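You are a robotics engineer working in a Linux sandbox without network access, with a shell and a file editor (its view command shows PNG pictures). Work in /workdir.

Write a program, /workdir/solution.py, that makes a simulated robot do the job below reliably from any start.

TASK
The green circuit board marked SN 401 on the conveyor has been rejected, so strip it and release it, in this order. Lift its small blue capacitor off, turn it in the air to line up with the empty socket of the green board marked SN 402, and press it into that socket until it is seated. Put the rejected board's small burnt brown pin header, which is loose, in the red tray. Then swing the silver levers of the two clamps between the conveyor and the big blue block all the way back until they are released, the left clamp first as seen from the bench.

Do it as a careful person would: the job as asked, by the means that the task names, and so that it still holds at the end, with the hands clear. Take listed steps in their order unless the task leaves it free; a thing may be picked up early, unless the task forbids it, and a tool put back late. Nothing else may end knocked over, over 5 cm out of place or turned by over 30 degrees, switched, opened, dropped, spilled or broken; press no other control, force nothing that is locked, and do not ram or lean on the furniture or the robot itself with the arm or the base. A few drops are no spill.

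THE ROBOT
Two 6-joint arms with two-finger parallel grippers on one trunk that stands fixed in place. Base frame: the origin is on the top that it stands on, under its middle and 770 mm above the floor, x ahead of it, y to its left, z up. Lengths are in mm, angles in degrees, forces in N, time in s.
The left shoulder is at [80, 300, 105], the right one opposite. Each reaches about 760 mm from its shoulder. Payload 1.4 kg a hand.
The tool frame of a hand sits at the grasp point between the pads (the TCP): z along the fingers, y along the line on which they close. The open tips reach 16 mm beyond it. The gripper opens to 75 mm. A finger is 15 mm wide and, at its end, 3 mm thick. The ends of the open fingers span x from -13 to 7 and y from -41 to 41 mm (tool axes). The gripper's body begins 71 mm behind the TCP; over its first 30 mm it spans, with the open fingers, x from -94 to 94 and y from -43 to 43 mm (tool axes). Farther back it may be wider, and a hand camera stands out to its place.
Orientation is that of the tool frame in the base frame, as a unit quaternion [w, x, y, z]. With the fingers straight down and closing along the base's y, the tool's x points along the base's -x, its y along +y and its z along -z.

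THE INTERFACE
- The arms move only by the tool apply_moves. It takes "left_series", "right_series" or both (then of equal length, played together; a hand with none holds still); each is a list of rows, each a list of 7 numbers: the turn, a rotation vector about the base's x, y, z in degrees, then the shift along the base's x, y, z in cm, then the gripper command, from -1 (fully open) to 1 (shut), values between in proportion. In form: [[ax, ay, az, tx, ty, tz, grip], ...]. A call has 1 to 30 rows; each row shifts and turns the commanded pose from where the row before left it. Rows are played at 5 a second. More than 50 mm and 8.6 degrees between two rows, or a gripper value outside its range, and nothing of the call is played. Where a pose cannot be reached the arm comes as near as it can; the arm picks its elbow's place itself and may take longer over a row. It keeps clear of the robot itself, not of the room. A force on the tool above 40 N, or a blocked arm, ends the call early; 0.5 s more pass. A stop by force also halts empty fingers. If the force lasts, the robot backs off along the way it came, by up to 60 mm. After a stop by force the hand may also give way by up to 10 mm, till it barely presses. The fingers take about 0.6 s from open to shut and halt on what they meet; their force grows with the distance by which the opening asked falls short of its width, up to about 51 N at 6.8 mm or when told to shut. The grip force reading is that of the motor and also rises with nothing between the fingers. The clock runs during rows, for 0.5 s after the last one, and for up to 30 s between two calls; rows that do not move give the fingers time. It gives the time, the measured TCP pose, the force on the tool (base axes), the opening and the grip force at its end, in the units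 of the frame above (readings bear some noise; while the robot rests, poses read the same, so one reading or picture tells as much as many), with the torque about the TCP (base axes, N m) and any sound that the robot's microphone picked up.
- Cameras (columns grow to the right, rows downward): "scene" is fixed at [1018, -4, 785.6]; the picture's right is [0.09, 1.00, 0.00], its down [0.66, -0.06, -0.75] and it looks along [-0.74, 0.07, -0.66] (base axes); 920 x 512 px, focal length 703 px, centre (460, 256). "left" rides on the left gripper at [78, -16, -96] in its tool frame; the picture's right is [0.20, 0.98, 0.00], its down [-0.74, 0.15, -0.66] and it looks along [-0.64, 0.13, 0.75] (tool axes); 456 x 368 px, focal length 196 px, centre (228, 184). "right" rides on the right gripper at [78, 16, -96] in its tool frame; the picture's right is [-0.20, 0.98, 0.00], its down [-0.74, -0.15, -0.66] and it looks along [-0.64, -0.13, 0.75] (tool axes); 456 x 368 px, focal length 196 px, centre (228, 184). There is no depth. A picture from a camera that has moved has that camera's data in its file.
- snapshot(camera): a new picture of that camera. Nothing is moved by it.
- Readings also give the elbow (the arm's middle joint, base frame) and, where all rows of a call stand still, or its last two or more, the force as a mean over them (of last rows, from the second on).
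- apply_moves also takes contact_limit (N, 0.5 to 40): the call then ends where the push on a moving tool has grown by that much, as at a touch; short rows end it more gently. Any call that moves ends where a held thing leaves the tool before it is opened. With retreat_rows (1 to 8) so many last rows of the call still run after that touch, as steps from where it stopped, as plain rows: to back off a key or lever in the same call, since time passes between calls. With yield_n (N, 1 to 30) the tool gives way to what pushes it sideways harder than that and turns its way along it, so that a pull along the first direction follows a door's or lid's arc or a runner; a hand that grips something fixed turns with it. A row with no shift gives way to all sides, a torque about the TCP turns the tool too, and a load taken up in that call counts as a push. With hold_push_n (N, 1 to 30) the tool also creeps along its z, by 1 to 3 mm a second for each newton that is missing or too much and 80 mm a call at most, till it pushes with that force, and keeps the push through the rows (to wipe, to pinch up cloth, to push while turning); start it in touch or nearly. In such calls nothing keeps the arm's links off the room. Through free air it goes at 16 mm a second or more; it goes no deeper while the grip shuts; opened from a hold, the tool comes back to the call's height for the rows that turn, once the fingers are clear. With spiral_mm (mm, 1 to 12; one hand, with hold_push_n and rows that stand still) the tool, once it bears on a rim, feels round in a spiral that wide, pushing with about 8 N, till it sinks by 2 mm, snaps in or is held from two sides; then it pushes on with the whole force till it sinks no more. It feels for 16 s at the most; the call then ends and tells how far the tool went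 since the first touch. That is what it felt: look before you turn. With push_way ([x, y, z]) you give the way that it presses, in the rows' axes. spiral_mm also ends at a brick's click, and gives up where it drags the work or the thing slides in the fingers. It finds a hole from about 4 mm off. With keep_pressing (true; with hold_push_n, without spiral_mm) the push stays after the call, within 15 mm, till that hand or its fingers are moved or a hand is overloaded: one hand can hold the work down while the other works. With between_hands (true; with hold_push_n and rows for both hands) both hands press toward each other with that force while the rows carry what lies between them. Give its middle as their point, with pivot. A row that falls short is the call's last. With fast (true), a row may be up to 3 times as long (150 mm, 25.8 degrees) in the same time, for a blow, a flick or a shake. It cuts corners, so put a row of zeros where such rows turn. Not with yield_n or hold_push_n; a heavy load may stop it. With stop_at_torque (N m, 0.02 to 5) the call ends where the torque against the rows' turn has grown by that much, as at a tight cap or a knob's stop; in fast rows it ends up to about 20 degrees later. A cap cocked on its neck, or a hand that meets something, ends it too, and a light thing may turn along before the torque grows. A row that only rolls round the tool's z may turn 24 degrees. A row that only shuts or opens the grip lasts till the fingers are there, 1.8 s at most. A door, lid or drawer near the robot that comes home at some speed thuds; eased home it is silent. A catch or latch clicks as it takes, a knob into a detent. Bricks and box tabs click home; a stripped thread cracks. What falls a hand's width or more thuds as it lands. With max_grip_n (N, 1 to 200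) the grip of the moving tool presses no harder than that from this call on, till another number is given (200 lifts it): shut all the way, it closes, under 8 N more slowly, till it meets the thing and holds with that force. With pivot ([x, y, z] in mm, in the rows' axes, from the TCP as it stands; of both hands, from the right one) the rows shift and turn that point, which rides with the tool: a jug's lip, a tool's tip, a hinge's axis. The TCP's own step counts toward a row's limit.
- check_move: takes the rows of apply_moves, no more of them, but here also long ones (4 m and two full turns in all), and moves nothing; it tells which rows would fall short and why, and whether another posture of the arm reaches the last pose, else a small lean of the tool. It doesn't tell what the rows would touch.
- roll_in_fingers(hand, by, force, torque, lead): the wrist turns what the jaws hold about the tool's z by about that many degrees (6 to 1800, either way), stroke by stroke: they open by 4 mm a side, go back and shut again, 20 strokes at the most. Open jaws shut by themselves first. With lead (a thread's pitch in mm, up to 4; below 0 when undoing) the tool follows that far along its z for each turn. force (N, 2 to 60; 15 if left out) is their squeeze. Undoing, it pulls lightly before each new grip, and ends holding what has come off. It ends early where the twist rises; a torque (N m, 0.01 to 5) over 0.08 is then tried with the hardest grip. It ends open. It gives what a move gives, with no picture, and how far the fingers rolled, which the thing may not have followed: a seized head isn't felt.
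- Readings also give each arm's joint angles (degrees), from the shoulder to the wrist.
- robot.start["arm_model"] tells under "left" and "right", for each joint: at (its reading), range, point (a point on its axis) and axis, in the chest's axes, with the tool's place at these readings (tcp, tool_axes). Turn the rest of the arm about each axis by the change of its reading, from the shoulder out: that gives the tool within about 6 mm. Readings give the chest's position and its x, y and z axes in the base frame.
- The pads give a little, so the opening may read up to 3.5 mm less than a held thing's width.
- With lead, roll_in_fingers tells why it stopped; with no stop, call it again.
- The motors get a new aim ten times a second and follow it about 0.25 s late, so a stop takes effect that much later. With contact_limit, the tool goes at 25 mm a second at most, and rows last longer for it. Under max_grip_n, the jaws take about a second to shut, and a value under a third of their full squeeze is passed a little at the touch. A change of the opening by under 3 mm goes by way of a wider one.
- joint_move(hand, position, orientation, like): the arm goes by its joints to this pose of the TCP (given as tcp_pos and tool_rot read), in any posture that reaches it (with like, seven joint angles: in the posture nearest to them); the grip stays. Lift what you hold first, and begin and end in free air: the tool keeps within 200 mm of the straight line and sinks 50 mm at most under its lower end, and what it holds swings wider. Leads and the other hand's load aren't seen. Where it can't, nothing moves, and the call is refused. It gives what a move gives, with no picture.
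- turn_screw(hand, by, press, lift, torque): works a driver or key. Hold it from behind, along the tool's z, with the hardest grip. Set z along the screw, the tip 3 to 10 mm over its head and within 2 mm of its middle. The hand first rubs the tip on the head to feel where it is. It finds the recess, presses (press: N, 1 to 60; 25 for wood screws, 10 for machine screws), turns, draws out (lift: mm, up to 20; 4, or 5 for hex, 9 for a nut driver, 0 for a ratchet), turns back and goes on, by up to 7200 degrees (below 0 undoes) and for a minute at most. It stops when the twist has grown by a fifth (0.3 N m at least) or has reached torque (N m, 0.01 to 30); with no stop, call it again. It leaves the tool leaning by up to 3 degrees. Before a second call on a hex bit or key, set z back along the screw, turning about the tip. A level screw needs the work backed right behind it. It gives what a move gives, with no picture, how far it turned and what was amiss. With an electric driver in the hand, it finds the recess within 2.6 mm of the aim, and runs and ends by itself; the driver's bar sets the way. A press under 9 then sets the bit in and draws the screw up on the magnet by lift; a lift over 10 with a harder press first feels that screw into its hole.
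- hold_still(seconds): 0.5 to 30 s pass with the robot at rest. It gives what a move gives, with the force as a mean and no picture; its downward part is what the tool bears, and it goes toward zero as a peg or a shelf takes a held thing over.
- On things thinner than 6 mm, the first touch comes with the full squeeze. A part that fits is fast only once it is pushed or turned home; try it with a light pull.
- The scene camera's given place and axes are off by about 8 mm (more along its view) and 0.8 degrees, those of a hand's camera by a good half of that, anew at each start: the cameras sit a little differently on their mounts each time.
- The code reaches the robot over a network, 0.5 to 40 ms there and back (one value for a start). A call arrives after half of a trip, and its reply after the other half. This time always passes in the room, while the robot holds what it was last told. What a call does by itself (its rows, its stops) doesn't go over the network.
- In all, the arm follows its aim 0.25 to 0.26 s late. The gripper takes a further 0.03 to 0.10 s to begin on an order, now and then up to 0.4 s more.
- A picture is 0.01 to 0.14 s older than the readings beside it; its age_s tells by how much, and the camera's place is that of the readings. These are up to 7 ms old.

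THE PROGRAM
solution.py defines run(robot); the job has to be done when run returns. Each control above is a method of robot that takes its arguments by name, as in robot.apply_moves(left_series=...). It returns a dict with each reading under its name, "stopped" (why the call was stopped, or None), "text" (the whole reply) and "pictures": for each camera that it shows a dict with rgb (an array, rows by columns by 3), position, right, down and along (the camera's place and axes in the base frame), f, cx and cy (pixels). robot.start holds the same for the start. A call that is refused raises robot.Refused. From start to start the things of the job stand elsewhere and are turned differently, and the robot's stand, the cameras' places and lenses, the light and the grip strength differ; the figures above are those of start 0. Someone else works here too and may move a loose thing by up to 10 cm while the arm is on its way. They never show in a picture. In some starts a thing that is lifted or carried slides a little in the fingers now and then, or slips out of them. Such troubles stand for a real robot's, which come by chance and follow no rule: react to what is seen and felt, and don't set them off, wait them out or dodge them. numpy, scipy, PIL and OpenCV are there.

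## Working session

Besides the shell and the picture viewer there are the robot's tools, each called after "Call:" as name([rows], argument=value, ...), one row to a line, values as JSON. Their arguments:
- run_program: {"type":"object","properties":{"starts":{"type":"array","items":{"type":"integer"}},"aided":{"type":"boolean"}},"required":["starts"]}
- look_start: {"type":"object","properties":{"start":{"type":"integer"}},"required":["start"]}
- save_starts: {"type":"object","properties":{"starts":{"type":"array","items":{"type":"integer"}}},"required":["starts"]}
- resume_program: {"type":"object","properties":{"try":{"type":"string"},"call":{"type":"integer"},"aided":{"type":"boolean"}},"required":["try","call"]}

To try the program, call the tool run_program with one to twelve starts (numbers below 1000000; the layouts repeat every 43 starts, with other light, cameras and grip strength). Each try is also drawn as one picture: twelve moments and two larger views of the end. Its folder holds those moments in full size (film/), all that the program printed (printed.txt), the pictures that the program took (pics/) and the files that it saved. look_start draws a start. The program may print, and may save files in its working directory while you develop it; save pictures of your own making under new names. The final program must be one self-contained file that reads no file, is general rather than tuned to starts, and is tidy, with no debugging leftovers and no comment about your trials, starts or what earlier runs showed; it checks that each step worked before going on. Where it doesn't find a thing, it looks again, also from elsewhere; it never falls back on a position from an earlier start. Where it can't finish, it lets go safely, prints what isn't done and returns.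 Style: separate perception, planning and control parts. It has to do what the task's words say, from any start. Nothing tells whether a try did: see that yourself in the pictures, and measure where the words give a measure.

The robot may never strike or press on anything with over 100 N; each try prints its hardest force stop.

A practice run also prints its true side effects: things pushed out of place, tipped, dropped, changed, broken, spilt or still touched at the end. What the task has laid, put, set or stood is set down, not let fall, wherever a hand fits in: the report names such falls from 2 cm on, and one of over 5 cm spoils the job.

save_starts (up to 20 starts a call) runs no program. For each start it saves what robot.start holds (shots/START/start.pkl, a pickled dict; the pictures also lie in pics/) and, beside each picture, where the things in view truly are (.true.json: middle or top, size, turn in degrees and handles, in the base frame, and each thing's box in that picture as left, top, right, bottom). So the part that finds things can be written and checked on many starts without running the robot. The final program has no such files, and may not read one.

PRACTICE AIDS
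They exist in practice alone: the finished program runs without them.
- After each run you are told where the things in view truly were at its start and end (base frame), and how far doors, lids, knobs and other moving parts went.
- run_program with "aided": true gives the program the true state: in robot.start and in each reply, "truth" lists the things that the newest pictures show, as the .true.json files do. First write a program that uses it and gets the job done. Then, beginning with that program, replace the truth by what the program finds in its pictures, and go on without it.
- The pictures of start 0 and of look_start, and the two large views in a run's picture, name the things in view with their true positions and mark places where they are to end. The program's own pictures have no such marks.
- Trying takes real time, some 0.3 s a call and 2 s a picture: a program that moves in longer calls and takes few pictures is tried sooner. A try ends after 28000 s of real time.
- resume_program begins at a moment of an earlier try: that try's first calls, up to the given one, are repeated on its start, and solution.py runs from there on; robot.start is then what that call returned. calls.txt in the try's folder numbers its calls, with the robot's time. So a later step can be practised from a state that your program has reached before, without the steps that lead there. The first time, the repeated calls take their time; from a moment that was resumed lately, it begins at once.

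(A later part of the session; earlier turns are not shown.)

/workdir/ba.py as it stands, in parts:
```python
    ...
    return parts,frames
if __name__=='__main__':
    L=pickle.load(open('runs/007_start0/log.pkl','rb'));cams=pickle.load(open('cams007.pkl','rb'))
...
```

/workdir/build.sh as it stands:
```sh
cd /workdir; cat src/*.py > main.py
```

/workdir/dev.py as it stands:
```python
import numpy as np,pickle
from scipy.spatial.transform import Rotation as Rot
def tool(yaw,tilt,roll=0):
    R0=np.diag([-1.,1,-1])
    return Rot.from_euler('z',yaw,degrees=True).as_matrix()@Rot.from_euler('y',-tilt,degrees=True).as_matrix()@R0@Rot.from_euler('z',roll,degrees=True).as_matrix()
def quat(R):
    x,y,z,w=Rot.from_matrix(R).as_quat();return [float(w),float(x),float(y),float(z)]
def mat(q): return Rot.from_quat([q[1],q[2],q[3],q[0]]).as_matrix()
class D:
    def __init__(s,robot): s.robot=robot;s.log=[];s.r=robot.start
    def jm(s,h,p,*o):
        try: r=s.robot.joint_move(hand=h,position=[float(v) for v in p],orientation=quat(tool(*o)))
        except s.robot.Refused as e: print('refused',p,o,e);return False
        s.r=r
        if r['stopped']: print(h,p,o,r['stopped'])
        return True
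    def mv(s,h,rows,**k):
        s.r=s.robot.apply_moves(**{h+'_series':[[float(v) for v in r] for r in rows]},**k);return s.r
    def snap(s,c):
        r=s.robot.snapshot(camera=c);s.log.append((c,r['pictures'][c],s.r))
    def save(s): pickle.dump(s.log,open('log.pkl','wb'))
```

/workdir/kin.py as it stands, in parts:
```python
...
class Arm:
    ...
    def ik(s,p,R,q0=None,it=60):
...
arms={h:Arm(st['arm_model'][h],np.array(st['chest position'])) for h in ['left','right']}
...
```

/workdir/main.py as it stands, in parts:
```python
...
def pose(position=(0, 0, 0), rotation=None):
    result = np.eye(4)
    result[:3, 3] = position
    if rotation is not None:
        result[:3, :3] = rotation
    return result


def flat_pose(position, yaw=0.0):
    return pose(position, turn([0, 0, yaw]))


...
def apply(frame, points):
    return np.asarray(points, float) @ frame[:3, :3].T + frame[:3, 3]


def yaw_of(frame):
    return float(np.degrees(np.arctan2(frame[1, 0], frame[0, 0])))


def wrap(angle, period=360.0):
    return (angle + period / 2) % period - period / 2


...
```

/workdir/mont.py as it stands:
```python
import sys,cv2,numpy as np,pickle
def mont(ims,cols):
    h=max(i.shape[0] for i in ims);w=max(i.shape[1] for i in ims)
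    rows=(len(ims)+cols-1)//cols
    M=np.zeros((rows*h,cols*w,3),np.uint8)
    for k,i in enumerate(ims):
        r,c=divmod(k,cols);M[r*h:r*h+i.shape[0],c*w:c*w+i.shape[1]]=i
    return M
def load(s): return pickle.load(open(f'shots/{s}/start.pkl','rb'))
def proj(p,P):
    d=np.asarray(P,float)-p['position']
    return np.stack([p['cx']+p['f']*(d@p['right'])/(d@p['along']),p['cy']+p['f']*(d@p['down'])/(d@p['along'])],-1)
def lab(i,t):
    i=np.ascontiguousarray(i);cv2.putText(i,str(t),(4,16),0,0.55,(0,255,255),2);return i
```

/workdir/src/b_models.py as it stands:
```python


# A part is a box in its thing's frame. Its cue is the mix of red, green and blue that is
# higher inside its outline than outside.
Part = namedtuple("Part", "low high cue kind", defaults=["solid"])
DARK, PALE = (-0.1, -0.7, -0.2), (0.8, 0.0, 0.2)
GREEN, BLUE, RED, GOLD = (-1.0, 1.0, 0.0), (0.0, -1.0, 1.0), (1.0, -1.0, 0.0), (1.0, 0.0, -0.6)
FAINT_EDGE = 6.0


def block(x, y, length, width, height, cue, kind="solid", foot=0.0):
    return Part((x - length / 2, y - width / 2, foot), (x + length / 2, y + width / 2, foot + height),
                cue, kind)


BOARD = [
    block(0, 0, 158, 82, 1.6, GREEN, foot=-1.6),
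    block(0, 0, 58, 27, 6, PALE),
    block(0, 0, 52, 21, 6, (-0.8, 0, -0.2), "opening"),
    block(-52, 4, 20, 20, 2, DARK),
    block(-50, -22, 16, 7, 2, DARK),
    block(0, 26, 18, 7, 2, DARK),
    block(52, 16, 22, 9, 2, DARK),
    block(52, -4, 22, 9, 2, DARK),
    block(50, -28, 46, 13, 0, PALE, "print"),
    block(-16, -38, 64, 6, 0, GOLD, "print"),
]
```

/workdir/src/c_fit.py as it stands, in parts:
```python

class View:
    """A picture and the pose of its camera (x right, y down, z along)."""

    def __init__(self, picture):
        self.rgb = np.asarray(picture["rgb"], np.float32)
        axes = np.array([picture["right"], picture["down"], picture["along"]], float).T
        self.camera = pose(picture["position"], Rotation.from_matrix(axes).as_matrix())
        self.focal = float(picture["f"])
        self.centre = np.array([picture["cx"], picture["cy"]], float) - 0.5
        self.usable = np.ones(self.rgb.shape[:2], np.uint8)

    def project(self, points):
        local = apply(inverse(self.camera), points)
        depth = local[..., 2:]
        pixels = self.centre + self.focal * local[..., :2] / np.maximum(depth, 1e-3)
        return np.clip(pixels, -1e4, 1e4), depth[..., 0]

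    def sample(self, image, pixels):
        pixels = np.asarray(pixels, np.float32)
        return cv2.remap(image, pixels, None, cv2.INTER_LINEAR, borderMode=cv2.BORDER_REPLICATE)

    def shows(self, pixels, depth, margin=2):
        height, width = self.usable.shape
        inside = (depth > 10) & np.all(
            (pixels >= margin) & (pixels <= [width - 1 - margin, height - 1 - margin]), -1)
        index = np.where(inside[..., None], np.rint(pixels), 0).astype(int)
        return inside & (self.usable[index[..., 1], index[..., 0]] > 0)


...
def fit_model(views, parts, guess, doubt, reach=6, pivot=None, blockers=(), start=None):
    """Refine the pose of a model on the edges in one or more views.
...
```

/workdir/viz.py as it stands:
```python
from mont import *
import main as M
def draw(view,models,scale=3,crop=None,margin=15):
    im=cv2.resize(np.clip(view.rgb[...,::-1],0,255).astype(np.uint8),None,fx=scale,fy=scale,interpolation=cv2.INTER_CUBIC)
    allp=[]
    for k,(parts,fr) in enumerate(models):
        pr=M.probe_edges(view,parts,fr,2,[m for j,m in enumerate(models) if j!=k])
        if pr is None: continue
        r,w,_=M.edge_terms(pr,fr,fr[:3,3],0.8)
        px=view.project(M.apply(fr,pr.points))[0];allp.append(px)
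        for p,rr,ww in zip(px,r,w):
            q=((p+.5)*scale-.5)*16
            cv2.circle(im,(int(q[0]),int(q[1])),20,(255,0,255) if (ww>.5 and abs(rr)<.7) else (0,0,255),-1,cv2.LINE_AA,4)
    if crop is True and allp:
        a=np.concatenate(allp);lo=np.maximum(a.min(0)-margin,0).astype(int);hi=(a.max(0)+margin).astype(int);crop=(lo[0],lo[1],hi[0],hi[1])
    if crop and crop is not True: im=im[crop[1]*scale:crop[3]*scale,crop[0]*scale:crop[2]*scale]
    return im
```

View /workdir/v/m.png

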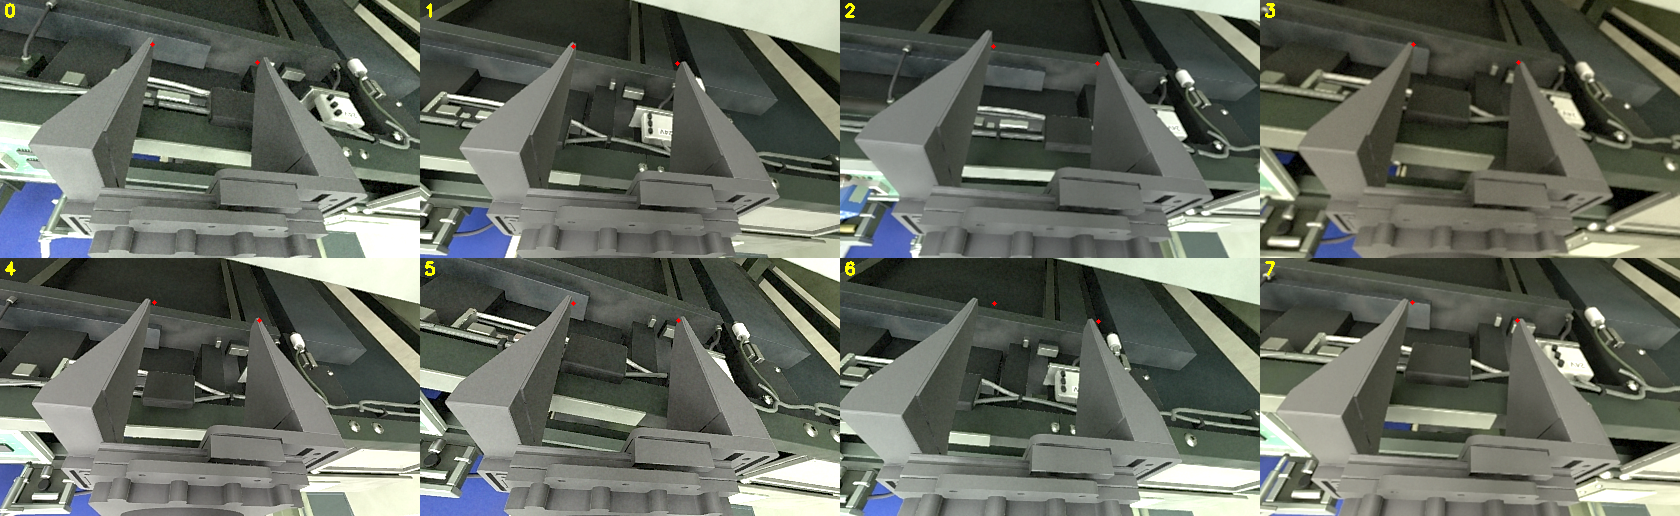

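View /workdir/v/c.png

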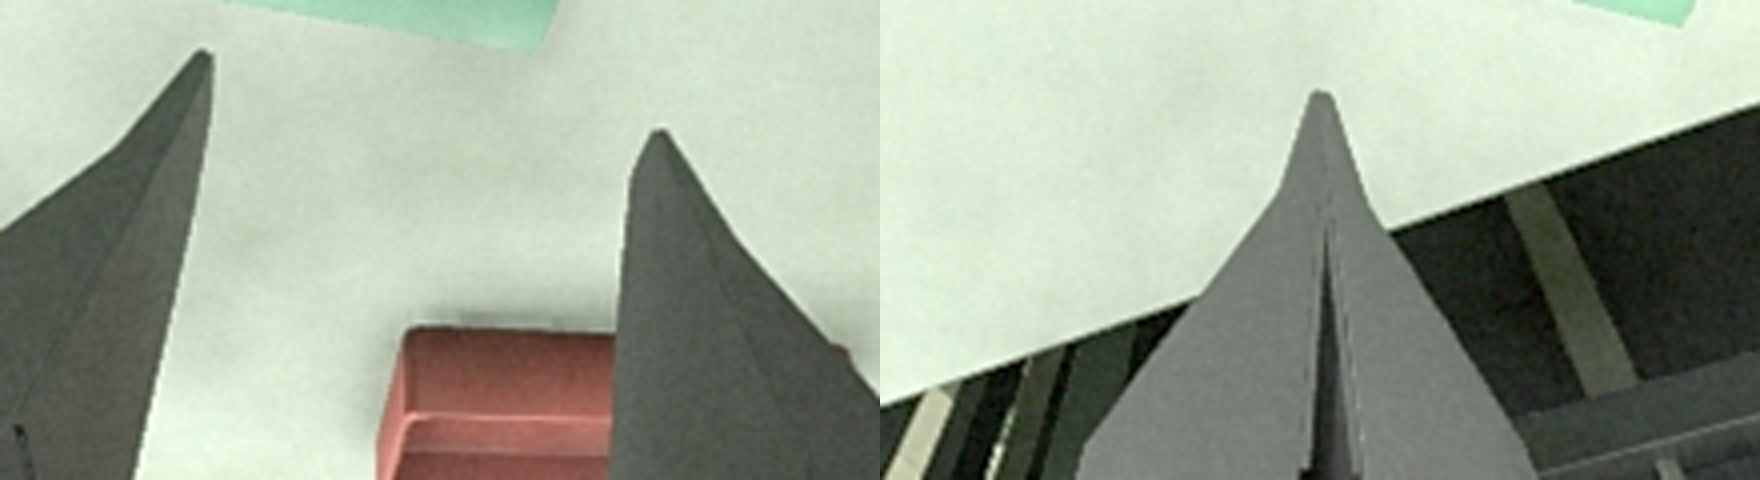

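```bash
cd /workdir; python3 - <<'E'
import re
s=open('src/b_models.py').read()
s=s.replace("block(50, -28, 46, 13, 0, PALE","block(50.9, -28, 44.8, 13.5, 0, PALE").replace("block(-16, -38, 64, 6, 0, GOLD","block(-15.3, -38, 64.8, 5.6, 0, GOLD")
s=s.replace("block(-50, -22, 16, 7, 2","block(-50, -22, 16, 6.7, 2").replace("block(52, 16, 22, 9, 2","block(52.2, 16, 21.8, 8.8, 2").replace("block(52, -4, 22, 9, 2","block(52.2, -4, 21.8, 8.8, 2")
s+='''CAPACITOR = [block(0, 0, 50, 19, 22, BLUE, foot=-11)]
HEADER = [block(0, 0, 18, 10, 6, RED)]
TRAY = [block(0, 0, 160, 110, 32, RED)]
'''
open('src/b_models.py','w').write(s)
E
cat > src/d_search.py <<'E'


Plan = namedtuple("Plan", "rgb seen corner cell")


def plan_view(view, height, low, high, cell):
    """The picture laid onto a level plane, between two corners; x runs along the columns."""
    xs, ys = np.meshgrid(np.arange(low[0], high[0], cell), np.arange(low[1], high[1], cell))
    pixels, depth = view.project(np.stack([xs, ys, np.full(xs.shape, float(height))], -1))
    seen = view.shows(pixels, depth, margin=1)
    grain = cell * view.focal / np.median(depth[seen]) if seen.any() else 1
    smooth = cv2.GaussianBlur(view.rgb, (0, 0), max(0.4, 0.35 * grain))
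    return Plan(view.sample(smooth, pixels), seen, np.array(low, float), cell)


def tint(rgb, cue):
    """How strongly a colour shows, whatever the brightness."""
    return rgb @ np.array(cue, np.float32) / (rgb.max(-1) + 25)


def paint(patches, yaw, cell, radius):
    """A turned pattern of (part, value) patches on a ground of zero."""
    fine = 4
    size = 2 * radius + 1
    canvas = np.zeros((size * fine, size * fine), np.float32)
    for part, value in patches:
        (x0, y0, _), (x1, y1, _) = part.low, part.high
        corners = apply(flat_pose((0, 0, 0), yaw), [[x0, y0, 0], [x1, y0, 0], [x1, y1, 0], [x0, y1, 0]])
        corners = (corners[:, :2] / cell + radius + 0.5) * fine - 0.5
        cv2.fillConvexPoly(canvas, np.rint(corners * 16).astype(np.int32), float(value), shift=4)
    return cv2.resize(canvas, (size, size), interpolation=cv2.INTER_AREA)


def match_pattern(plan, layers, yaws, height, count):
    """The likeliest poses of a pattern. Each layer is an image of the plan and its patches."""
    extent = max(np.hypot(*part.high[:2]) for _, patches in layers for part, _ in patches)
    radius = int(extent / plan.cell) + 1
    best = np.full(plan.seen.shape, -np.inf, np.float32)
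    best_yaw = np.zeros(plan.seen.shape)
    for yaw in yaws:
        score = 0
        for image, patches in layers:
            pattern = paint(patches, yaw, plan.cell, radius)
            score = score + cv2.filter2D(image * plan.seen, -1, pattern / np.abs(pattern).sum(),
                                         borderType=cv2.BORDER_CONSTANT)
        best_yaw[score > best] = yaw
        best = np.maximum(best, score)
    found = []
    for _ in range(count):
        row, column = np.unravel_index(np.argmax(best), best.shape)
        place = plan.corner + plan.cell * np.array([column, row])
        found.append((float(best[row, column]), flat_pose([*place, height], best_yaw[row, column])))
        cv2.circle(best, (int(column), int(row)), max(2, radius // 4), -np.inf, -1)
    return found


def board_guesses(view, height, low, high, yaws):
    plan = plan_view(view, height, low, high, 3.0)
    green = np.clip((tint(plan.rgb, (-0.8, 1, -0.2)) - 0.12) / 0.14, 0, 1)
    light = np.log(plan.rgb @ np.array([0.5, 0.4, 0.1], np.float32) + 20)
    relief = np.clip((light - cv2.GaussianBlur(light, (0, 0), 4)) / 0.35, -1, 1)
    relief *= np.minimum(1, 3 * cv2.GaussianBlur(green, (0, 0), 4))
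    shape = [(block(0, 0, 182, 106, 0, GREEN), -1), (BOARD[0], 1)]
    shape += [(part, 0) for part in BOARD[1:]]
    marks = [(part, -1 if part.cue == DARK else 1 if part.cue in (PALE, GOLD) else 0) for part in BOARD[1:]]
    guesses = match_pattern(plan, [(green, shape), (relief, marks)], yaws, height, 3)
    return [guess for score, guess in guesses if score > 0.08]
E
sh build.sh; cat > truth.py <<'E'
import json,pickle
from viz import *
def truth(s):
    T={}
    for k in [k for k in range(60) if k%43==s%43]:
        for c in ['scene','left','right']:
            for t in json.load(open(f'/workdir/shots/{k}/pics/000_{c}.true.json'))['things']:
                T.setdefault(t['name'],t)
    c=T['blue capacitor']['centre'];o=dict(rej=M.flat_pose([c[0],c[1],157],-90),tray=M.flat_pose([*T['reject tray']['centre'][:2],0],T['reject tray']['yaw']))
    if 'board SN 402 socket' in T: t=T['board SN 402 socket'];o['spare']=M.flat_pose([*t['top'][:2],1.6],t['yaw'])
    return o
E
cat > t2.py <<'E'
from truth import *
import time
np.set_printoptions(precision=0,suppress=True,linewidth=150)
out={}
for s in range(60):
    v=M.View(load(s)['pictures']['scene']);T=truth(s);t=time.time();line=f'{s}'
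    for name,h,lo,hi,yaws in [('rej',157,(400,-350),(750,400),np.arange(-110,-69,5)),('spare',1.6,(-50,-550),(480,600),np.arange(-180,180,6))]:
        F=[]
        for g in M.board_guesses(v,h,lo,hi,yaws):
            F.append(M.fit_model([v],M.BOARD,g,[10,10,8,1,1,5],4))
        F.sort(key=lambda f:-f.support)
        line+=f' | {name} '+' '.join(f'{f.support:.2f}' for f in F)
        if F and name in T:
            f=F[0];line+=f" {f.pose[:3,3]-T[name][:3,3]} {M.wrap(M.yaw_of(f.pose)-M.yaw_of(T[name])):.0f}"
            if name=='rej': out[s]=f.pose
    print(line,round(time.time()-t,1))
pickle.dump(out,open('rej_scene.pkl','wb'))
E
python3 t2.py
```

```text
0 | rej 0.66 0.18 0.12 [-4. -9.  9.] 0 | spare 0.79 0.18 0.15 [ -9. -12.   8.] 0 4.9
1 | rej 0.80 0.15 0.15 [ 3. -8. -6.] 1 | spare 0.91 0.12 0.12 [  0. -12.  -2.] 1 5.3
2 | rej 0.79 0.15 0.10 [ 9.  7. 16.] -1 | spare 0.92 0.18 0.12 [ 6.  9. 17.] -0 5.4
3 | rej 0.71 0.25 0.12 [ -8.  -3. -19.] 0 | spare 0.25 0.12 0.11 [197. -22.  11.] 140 4.9
4 | rej 0.77 0.15 0.14 [12.  3. -2.] 0 | spare 0.87 [13.  4. -3.] 0 4.4
5 | rej 0.75 0.27 0.26 [-15.   9. -10.] -0 | spare 0.45 0.27 0.18 [-6.  2. -2.] -0 4.9
6 | rej 0.76 0.14 0.13 [-2.  7. -8.] -0 | spare 0.90 0.32 0.15 [ 2.  8. -5.] -1 5.6
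7 | rej 0.81 0.17 0.13 [-9. -7. -0.] 0 | spare 0.86 0.26 0.24 [-13. -10.   1.] 0 5.2
8 | rej 0.65 0.17 0.16 [ -8.   3. -14.] -1 | spare 0.84 0.18 0.17 [-6.  5. -6.] -0 4.9
9 | rej 0.80 0.16 0.15 [-13.   8.  -6.] 1 | spare 0.87 0.28 0.25 [-14.   6.   2.] 0 5.6
10 | rej 0.62 0.27 0.14 [ 3. -2. -3.] -0 | spare 0.73 0.17 0.16 [ 4. -0. -2.] 1 5.7
11 | rej 0.73 0.14 0.14 [ 5. 11.  7.] 1 | spare 0.86 0.19 0.13 [ 2. 11.  7.] 1 5.9
12 | rej 0.76 0.18 0.14 [  2.  15. -15.] -0 | spare  4.4
13 | rej 0.73 0.16 0.14 [ 2.  0. -4.] 1 | spare 0.84 0.14 0.10 [ 0. -1. -1.] 1 4.6
14 | rej 0.78 0.19 0.13 [ 7. -1. -6.] 0 | spare 0.87 0.23 0.16 [10. -4. -6.] 0 4.6
15 | rej 0.65 0.16 0.14 [-6.  3. -6.] -1 | spare 0.75 0.22 0.13 [-0.  6. -1.] -1 4.5
16 | rej 0.73 0.17 0.17 [ -6.   1. -17.] -1 | spare  4.2
17 | rej 0.77 0.20 0.19 [ 3. -3. -4.] -1 | spare 0.90 [ 7. -2. -1.] -1 4.1
18 | rej 0.81 0.33 0.19 [ 15.  -3. -15.] 0 | spare 0.81 0.32 0.15 [ 14.  -3. -12.] 1 3.7
19 | rej 0.77 0.19 0.17 [-1.  8.  9.] -1 | spare 0.85 0.26 0.11 [-1. 12. 13.] -1 4.3
20 | rej 0.66 0.19 0.13 [ 10.   4. -10.] -0 | spare 0.74 0.24 0.16 [12.  5. -9.] -1 4.2
21 | rej 0.69 0.17 0.15 [-8. 13. -5.] -0 | spare 0.89 0.32 0.17 [-8. 17.  1.] -1 4.3
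22 | rej 0.69 0.17 0.11 [-4.  2. -0.] -0 | spare 0.58 0.26 0.17 [-9.  5.  1.] 0 4.5
23 | rej 0.82 0.17 0.12 [ 5. 12. -5.] -0 | spare 0.85 0.13 0.09 [ 8. 13. -2.] -0 4.1
24 | rej 0.70 0.19 0.12 [ -3.  -1. -19.] 0 | spare 0.40 0.18 0.12 3.5
25 | rej 0.81 0.18 0.17 [-2.  0. -2.] -0 | spare 0.91 0.32 0.16 [-3. -1.  3.] -0 3.4
26 | rej 0.69 0.20 0.11 [ -6.   0. -11.] 0 | spare 0.23 0.15 0.12 [140.  86.   5.] 107 4.2
27 | rej 0.63 0.27 0.14 [ -5.   5. -17.] 0 | spare 0.66 0.19 0.15 [  8.   1. -11.] 1 3.9
28 | rej 0.68 0.16 0.15 [  7.  -3. -13.] 0 | spare 0.90 0.27 0.13 [ 14.  -0. -13.] 0 3.1
29 | rej 0.83 0.19 0.14 [ 1. -7.  7.] 1 | spare 0.91 0.33 0.16 [ -1. -11.   8.] 0 3.4
30 | rej 0.75 0.27 0.14 [ 7. -8. -3.] 0 | spare 0.79 0.14 0.12 [  8. -10.  -3.] 0 3.8
31 | rej 0.64 0.24 0.17 [-19.  11.  -3.] -0 | spare 0.79 0.17 0.15 [-19.  14.   1.] -0 3.4
32 | rej 0.73 0.18 0.15 [ -5. -16.  11.] -0 | spare 0.13 0.13 0.09 3.0
33 | rej 0.81 0.20 0.15 [11. 10. -9.] 0 | spare 0.83 0.14 0.09 [16.  6. -7.] 1 4.4
34 | rej 0.72 0.18 0.13 [ 6.  4. -9.] -0 | spare 0.63 0.21 0.14 [11.  2. -6.] 0 3.6
35 | rej 0.70 0.17 0.14 [-1. -0.  3.] 1 | spare 0.73 0.27 0.20 [-6. -0.  7.] -0 3.8
36 | rej 0.77 0.17 0.13 [ 17.  -7. -21.] 0 | spare 0.15 0.07 0.07 [262. -40. -16.] 15 3.3
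37 | rej 0.64 0.28 0.15 [-8.  8.  1.] -1 | spare 0.58 0.20 0.15 [-11.  13.   4.] -0 3.0
38 | rej 0.79 0.17 0.15 [ 3.  3. -9.] 1 | spare 0.91 0.31 0.13 [ 4. -2. -5.] 0 3.3
39 | rej 0.71 0.26 0.18 [-11.  -7. -12.] 0 | spare 0.48 0.25 0.13 [  2. -19.  -5.] 1 3.5
40 | rej 0.79 0.26 0.15 [ 17. -16. -12.] 0 | spare 0.62 0.17 0.09 [ 21. -17. -11.] -0 3.7
41 | rej 0.79 0.11 0.09 [ 9. 20. -3.] 0 | spare 0.90 0.34 0.32 [ 8. 20. -0.] 0 3.5
42 | rej 0.77 0.26 0.12 [-4.  5. -7.] -0 | spare 0.22 0.15 0.12 [192. -78.   5.] 117 3.2
43 | rej 0.69 0.22 0.15 [10. -5. -6.] 0 | spare 0.84 0.27 0.22 [14. -8. -6.] -0 3.2
44 | rej 0.71 0.27 0.14 [ -9.   7. -23.] -0 | spare 0.73 0.15 0.12 [ -6.  12. -18.] 0 3.2
45 | rej 0.75 0.20 0.16 [ -7. -12.  -4.] 0 | spare 0.83 0.26 0.12 [ -6. -12.   0.] 0 3.3
46 | rej 0.79 0.26 0.15 [-9. -5. -9.] -0 | spare 0.87 0.28 0.13 [-10.  -3.  -3.] -1 3.1
47 | rej 0.76 0.14 0.10 [-12.   8. -34.] 0 | spare 0.82 0.13 0.13 [ -3.   7. -26.] 1 3.2
48 | rej 0.82 0.23 0.16 [ -2.   3. -22.] -0 | spare 0.65 0.41 0.13 [  3.   4. -15.] -1 3.3
49 | rej 0.75 0.16 0.14 [ -0. -10.  -4.] -1 | spare 0.09 0.08 0.06 [-341.  316.    2.] 126 3.4
50 | rej 0.28 0.28 0.15 [ 20. -87.   1.] 1 | spare 0.71 0.21 0.20 [ 18. -27. -19.] 0 3.3
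51 | rej 0.66 0.15 0.14 [-11. -10.  20.] 1 | spare 0.85 0.15 0.13 [-24. -16.  15.] 1 3.6
52 | rej 0.75 0.21 0.11 [  7.   9. -21.] -0 | spare 0.87 0.25 0.13 [ 13.   7. -21.] -0 4.1
53 | rej 0.81 0.14 0.13 [  7. -23.  10.] 1 | spare 0.86 0.31 0.22 [  2. -24.   5.] 1 3.6
54 | rej 0.77 0.18 0.16 [-19.   6.   1.] 1 | spare 0.84 0.31 0.22 [-25.   5.   6.] 0 3.4
55 | rej 0.75 0.24 0.13 [  0.  -4. -13.] 0 | spare 0.75 0.16 0.12 [  3.  -0. -13.] -0 3.5
56 | rej 0.72 0.20 0.14 [-7.  4. -4.] -1 | spare 0.18 0.14 0.13 [113. -12.  -3.] 175 3.1
57 | rej 0.72 0.24 0.13 [-1. 12. -7.] -0 | spare 0.87 0.14 0.14 [-2. 14. -6.] -0 3.2
58 | rej 0.60 0.19 0.18 [ -6.  -0. -11.] 0 | spare 0.18 0.17 0.13 [317.  35.  -2.] -155 3.4
59 | rej 0.74 0.20 0.11 [-11.  -4.  -7.] 0 | spare 0.75 0.23 0.13 [-10.  -7.  -4.] -0 3.4
```

```bash
cd /workdir; python3 - <<'E'
from truth import *
np.set_printoptions(precision=2,suppress=True,linewidth=150)
ims=[]
for s in [3,12,16,26,36,42,49,58,50,31,0,35]:
    v=M.View(load(s)['pictures']['scene']);T=truth(s)
    c=T['spare'][:2,3]
    p=M.plan_view(v,1.6,c-110,c+110,1.0)
    px=v.rgb.reshape(-1,3);l=px.sum(1);k=(l>np.percentile(l,50))&(px.max(1)<250)
    w=np.median(px[k]/l[k,None]*3,0)
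    b=np.median(p.rgb[80:140,80:140].reshape(-1,3),0)
    print(s,w,'bench',np.median(p.rgb.reshape(-1,3),0),'board',b,M.tint(b,(-.8,1,-.2)),M.tint(b/w,(-.8,1,-.2)))
    ims.append(lab(p.rgb[...,::-1].astype(np.uint8),s))
cv2.imwrite('v/m.png',mont(ims,6))
E
```

```text
3 [1.02 1.07 0.91] bench [132.65 141.26 119.33] board [137.13 157.56 132.31] 0.11718313 0.056461103
12 [1.05 1.06 0.9 ] bench [162.99 167.97 142.45] board [169.1  178.38 149.56] 0.064828835 0.031014219
16 [1.05 1.05 0.9 ] bench [163.12 166.97 142.99] board [144.56 164.76 135.06] 0.11645975 0.09231189
26 [1.01 1.06 0.93] bench [188.35 200.97 174.94] board [179.88 211.15 182.14] 0.13048406 0.07511264
36 [1.05 1.05 0.9 ] bench [160.95 164.42 138.48] board [164.2  169.79 141.62] 0.051921565 0.029462326
42 [1.01 1.07 0.92] bench [92.75 95.23 87.69] board [134.83 157.38 133.94] 0.124587566 0.06499285
49 [1.   1.06 0.94] bench [148.64 161.64 141.3 ] board [143.74 165.33 141.84] 0.11543197 0.058947228
58 [1.   1.04 0.96] bench [182.69 194.47 185.78] board [187.3  195.85 186.9 ] 0.039086394 -0.0022021686
50 [0.93 1.08 0.98] bench [133.3  160.8  146.19] board [140.4  169.32 156.3 ] 0.13244623 0.022303278
31 [0.96 1.07 0.98] bench [172.02 198.07 182.05] board [135.38 181.19 158.79] 0.19946691 0.124687634
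0 [1.   1.08 0.93] bench [159.97 175.4  150.79] board [117.82 151.81 121.25] 0.18835804 0.12016129
35 [1.03 1.07 0.9 ] bench [126.15 134.15 109.32] board [ 72.01 102.41  75.24] 0.2335255 0.19391052
```

View /workdir/v/m.png

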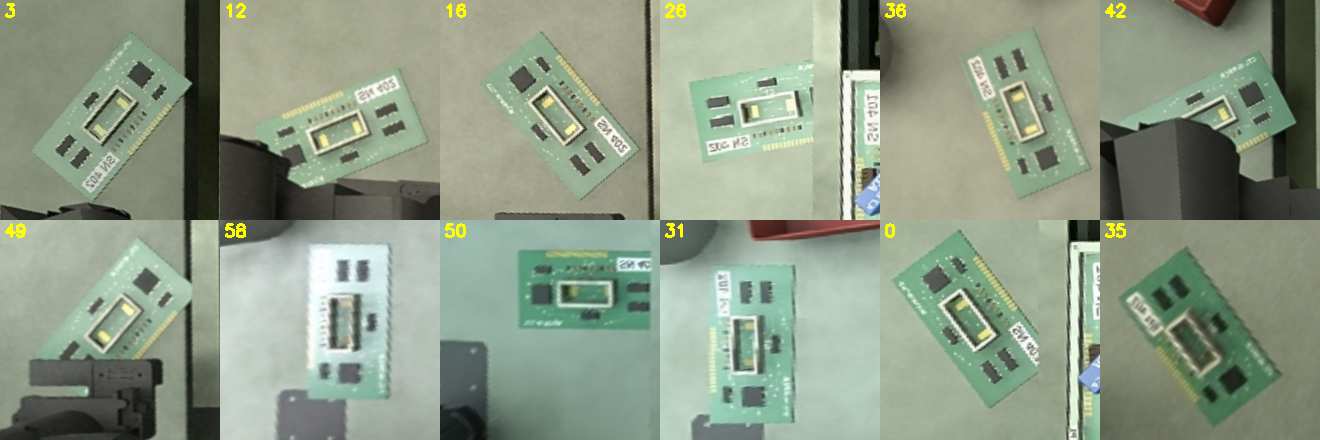

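```bash
cd /workdir; python3 - <<'E'
s=open('src/d_search.py').read()
i=s.index('def board_guesses')
s=s[:i]+'''def board_guesses(view, height, low, high, yaws):
    """Places where a board may lie, by its pattern of dark and pale parts and by its green."""
    plan = plan_view(view, height, low, high, 2.5)
    green = np.clip((tint(plan.rgb, (-0.8, 1, -0.2)) - 0.03) / 0.1, 0, 1)
    light = np.log(plan.rgb @ np.array([0.4, 0.5, 0.1], np.float32) + 20)
    relief = (light - cv2.medianBlur((40 * light).astype(np.uint8), 15) / np.float32(40)) * plan.seen
    relief = np.clip(relief / (np.sqrt(cv2.GaussianBlur(relief ** 2, (0, 0), 8)) + 0.05), -1.5, 1.5)
    shape = [(block(0, 0, 182, 106, 0, GREEN), -1), (BOARD[0], 1)] + [(part, 0) for part in BOARD[1:]]
    marks = [(part._replace(low=np.subtract(part.low, 4), high=np.add(part.high, 4)), 0.4)
             for part in BOARD if part.cue == DARK]
    marks += [(part, {DARK: -1, PALE: 0.7, GOLD: 0.3}.get(part.cue, 0)) for part in BOARD[1:]]
    guesses = match_pattern(plan, [(green, shape), (relief, marks)], yaws, height, 3)
    return [guess for score, guess in guesses if score > 0.15]
'''
open('src/d_search.py','w').write(s)
s=open('src/c_fit.py').read()
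s=s.replace('''        self.rgb = np.asarray(picture["rgb"], np.float32)
''','''        self.rgb = balance(np.asarray(picture["rgb"], np.float32))
''').replace('''class View:''','''def balance(rgb):
    """Take out the colour cast, going by the pale surfaces, most of which are grey."""
    colours = rgb[::4, ::4].reshape(-1, 3)
    light = colours.sum(1)
    pale = (light > np.percentile(light, 55)) & (colours.max(1) < 250)
    pale &= np.ptp(colours, axis=1) < 0.25 * colours.max(1)
    if pale.sum() < 100:
        return rgb
    return rgb / np.median(3 * colours[pale] / light[pale, None], axis=0)


class View:''')
open('src/c_fit.py','w').write(s)
E
sh build.sh; export OMP_NUM_THREADS=1; python3 t2.py | awk '{print}' | cut -c1-120 | awk '{ if ($4<0.55) print; else { for(i=1;i<=NF;i++) if ($i=="spare" && $(i+1)<0.6) print } }'
```

```text
5 | rej 0.75 0.22 0.16 [-15.   9. -10.] -0 | spare 0.45 0.13 0.11 [-6.  3. -2.] -0 3.7
22 | rej 0.69 0.16 0.15 [-4.  2. -0.] -0 | spare 0.59 0.22 0.15 [-9.  5.  1.] 0 4.2
24 | rej 0.71 0.23 0.10 [ -3.  -1. -19.] 0 | spare 0.40 0.15 0.12 4.5
32 | rej 0.74 0.15 0.11 [ -4. -16.  11.] -0 | spare 0.13 0.11 0.10 4.5
39 | rej 0.68 0.18 0.12 [-11.  -7. -13.] 0 | spare 0.49 0.27 0.27 [  2. -19.  -5.] 1 3.6
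42 | rej 0.79 0.24 0.07 [-4.  7. -5.] -0 | spare 0.43 0.13 0.07 [-2. 13.  2.] -0 3.8
49 | rej 0.76 0.12 0.08 [  0. -10.  -3.] -1 | spare 0.59 0.09 0.08 [ 5. -8. -1.] -1 3.8
56 | rej 0.72 0.18 0.11 [-6.  4. -3.] -1 | spare 0.23 0.17 0.11 [114.  49.  -1.] -92 3.7
58 | rej 0.61 0.15 0.13 [ -5.  -0. -11.] 0 | spare 0.45 0.31 0.17 [10. -7. -5.] 1 4.8
```

```bash
cd /workdir; cat > sweep.py <<'E'
from truth import *
F=pickle.load(open('rej_scene.pkl','rb'))
views=[]
for s in range(60):
    v=M.View(load(s)['pictures']['scene']);T=truth(s)
    c=T['rej'][:3,3]
    if np.linalg.norm(F[s][:3,3]-c)>45: continue
    # camera in a frame with the rejected board's middle at x=y=0
    v.camera=M.pose([-c[0],-c[1],0])@M.pose(c-F[s][:3,3])@v.camera
    g=np.log(v.rgb.mean(-1)+15);g=cv2.GaussianBlur(g,(0,0),.8)
    v.g=np.clip(np.hypot(cv2.Sobel(g,-1,1,0),cv2.Sobel(g,-1,0,1)),0,1);v.rgb=v.rgb/np.percentile(v.rgb,80)*170
    views.append(v)
def ortho(z,lo,hi,cell):
    xs,ys=np.meshgrid(np.arange(hi[0],lo[0],-cell),np.arange(hi[1],lo[1],-cell),indexing='ij')
    P=np.stack([xs,ys,0*xs+z],-1);o=[]
    for v in views:
        px,d=v.project(P);im=v.sample(v.rgb,px).astype(np.float16);im[~v.shows(px,d)]=np.nan;o.append(im)
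    o=np.sort(np.array(o),0);n=np.isfinite(o[...,0]).sum(0)
    im=np.nan_to_num(np.take_along_axis(o,(n//2)[None,...,None].repeat(3,-1).clip(0,len(o)-1),0)[0]).astype(np.float32)
    im=np.ascontiguousarray((255*np.clip(im/255,0,1)**.6).astype(np.uint8)[...,::-1])
    st=100 if cell>1 else 25
    for x in range(-1000,1000,st):
        r=int((hi[0]-x)/cell);cv2.line(im,(0,r),(12,r),(0,0,255));cv2.putText(im,str(x),(14,r+4),0,.4,(0,0,255))
        c=int((hi[1]-x)/cell);cv2.line(im,(c,0),(c,12),(0,0,255));cv2.putText(im,str(x),(c-10,24),0,.4,(0,0,255))
    cv2.putText(im,f'z={z}',(60,50),0,.6,(0,255,255),2)
    return im
if __name__=='__main__':
    import warnings;warnings.simplefilter('ignore')
    a=[ortho(z,(-620,-850),(420,750),2.0) for z in (0,60)]
    cv2.imwrite('v/m.png',mont(a,2))
    a=[ortho(z,(-150,-150),(220,150),0.7) for z in (152,165,193,215)]
    cv2.imwrite('v/c.png',mont(a,4))
E
python3 sweep.py
```

```text
(no output)
```

View /workdir/v/m.png

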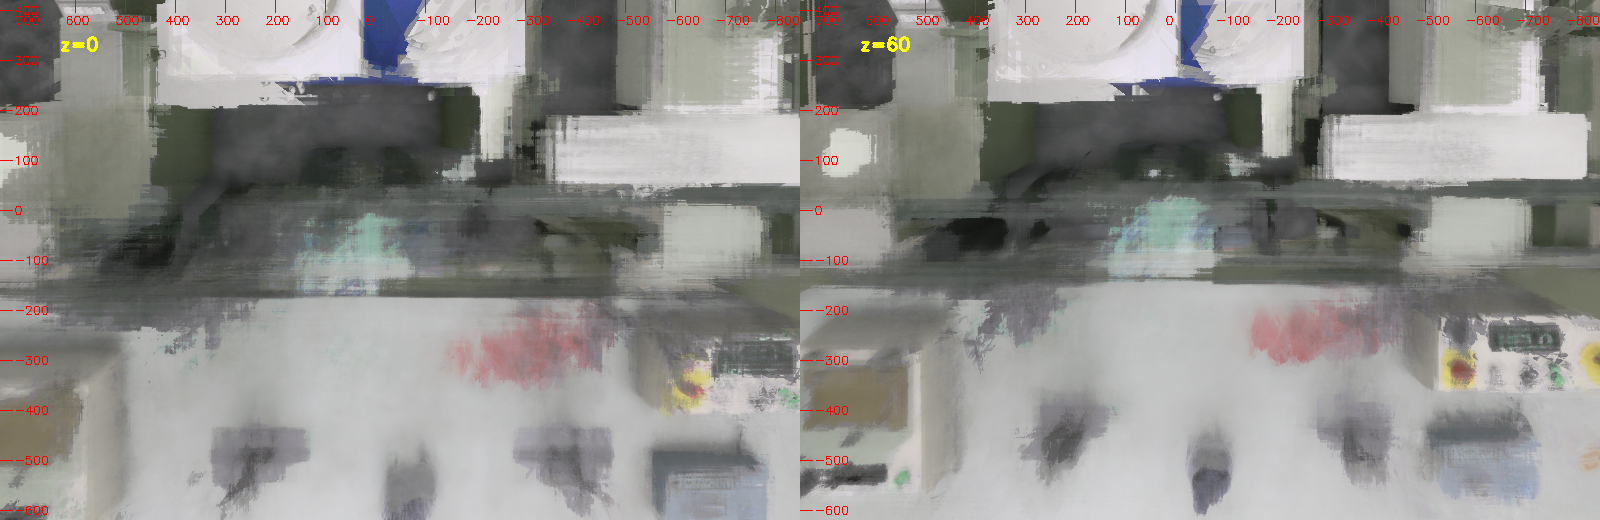

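View /workdir/v/c.png

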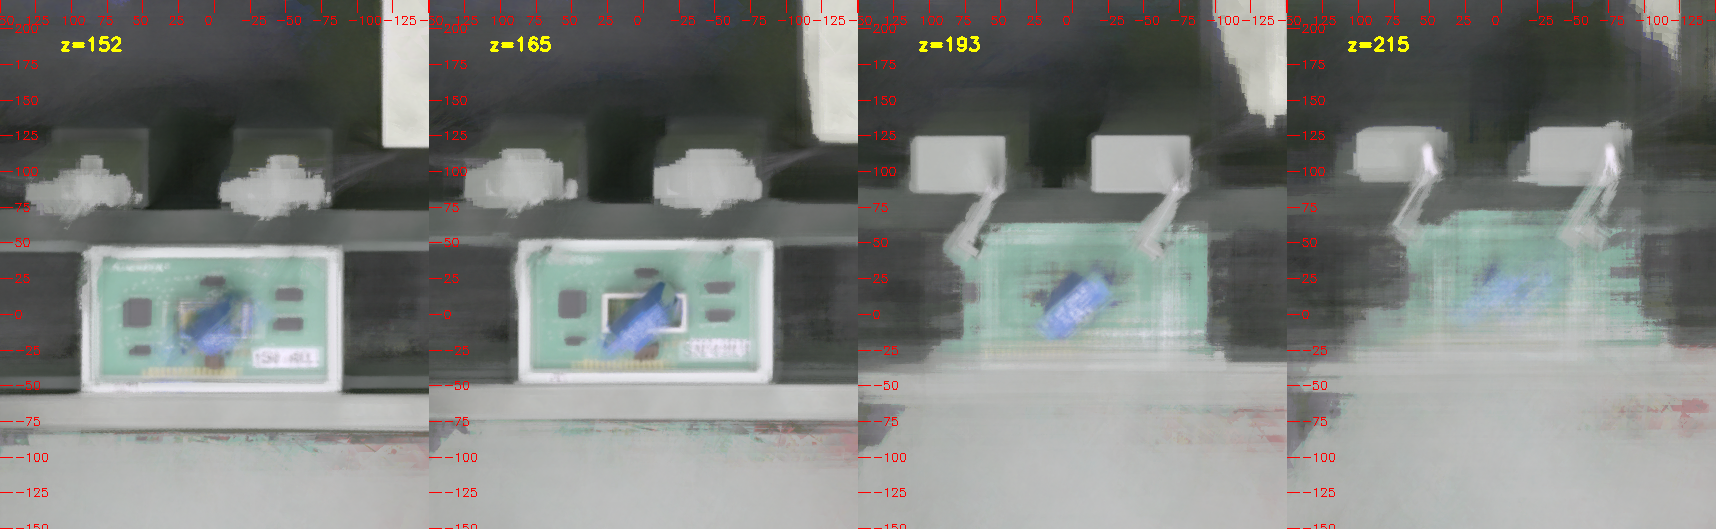

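```bash
cd /workdir; cat > solution.py <<'E'
import sys,os
sys.path.insert(0,'/workdir')
from dev import *
from truth import truth
from kin import arms
def run(robot):
    d=D(robot);s=int(os.getcwd().split('start')[-1]);T=truth(s)
    S=T['spare'][:3,3];C=T['rej'][:3,3]
    for h,sg in (('left',1),('right',-1)):
        def go(p,*o):
            q,e=arms[h].ik(np.array(p,float),tool(*o))
            if e>1: return False
            if d.jm(h,p,*o): d.mv(h,[[0,0,0,0,0,0,-1]]);d.snap(h);return True
        d.mv(h,[[0,0,0,-4,0,3,-1]]*2)
        go([200,sg*140,70],-sg*60,-5)
        rad=np.degrees(np.arctan2(S[1]-sg*300,S[0]-60))
        for dy,t,up in ((0,15,110),(-60,35,90),(60,35,90),(0,45,70)):
            y=np.radians(rad+dy)
            go(S+[-20*np.cos(y),-20*np.sin(y),up],rad+dy,t)
        d.jm(h,[330,sg*150,260],-sg*20,30)
        rad=np.degrees(np.arctan2(C[1]-sg*300,C[0]-60))
        for dy,t,back,up in ((0,30,110,110),(-sg*20,45,50,85),(0,55,10,75)):
            y=np.radians(rad+dy)
            go(C+[-back*np.cos(y),-back*np.sin(y),up],rad+dy,t)
        d.jm(h,[330,sg*330,260],0,30)
    d.log.insert(0,('start',None,robot.start))
    d.save()
E
```

```text
(no output)
```

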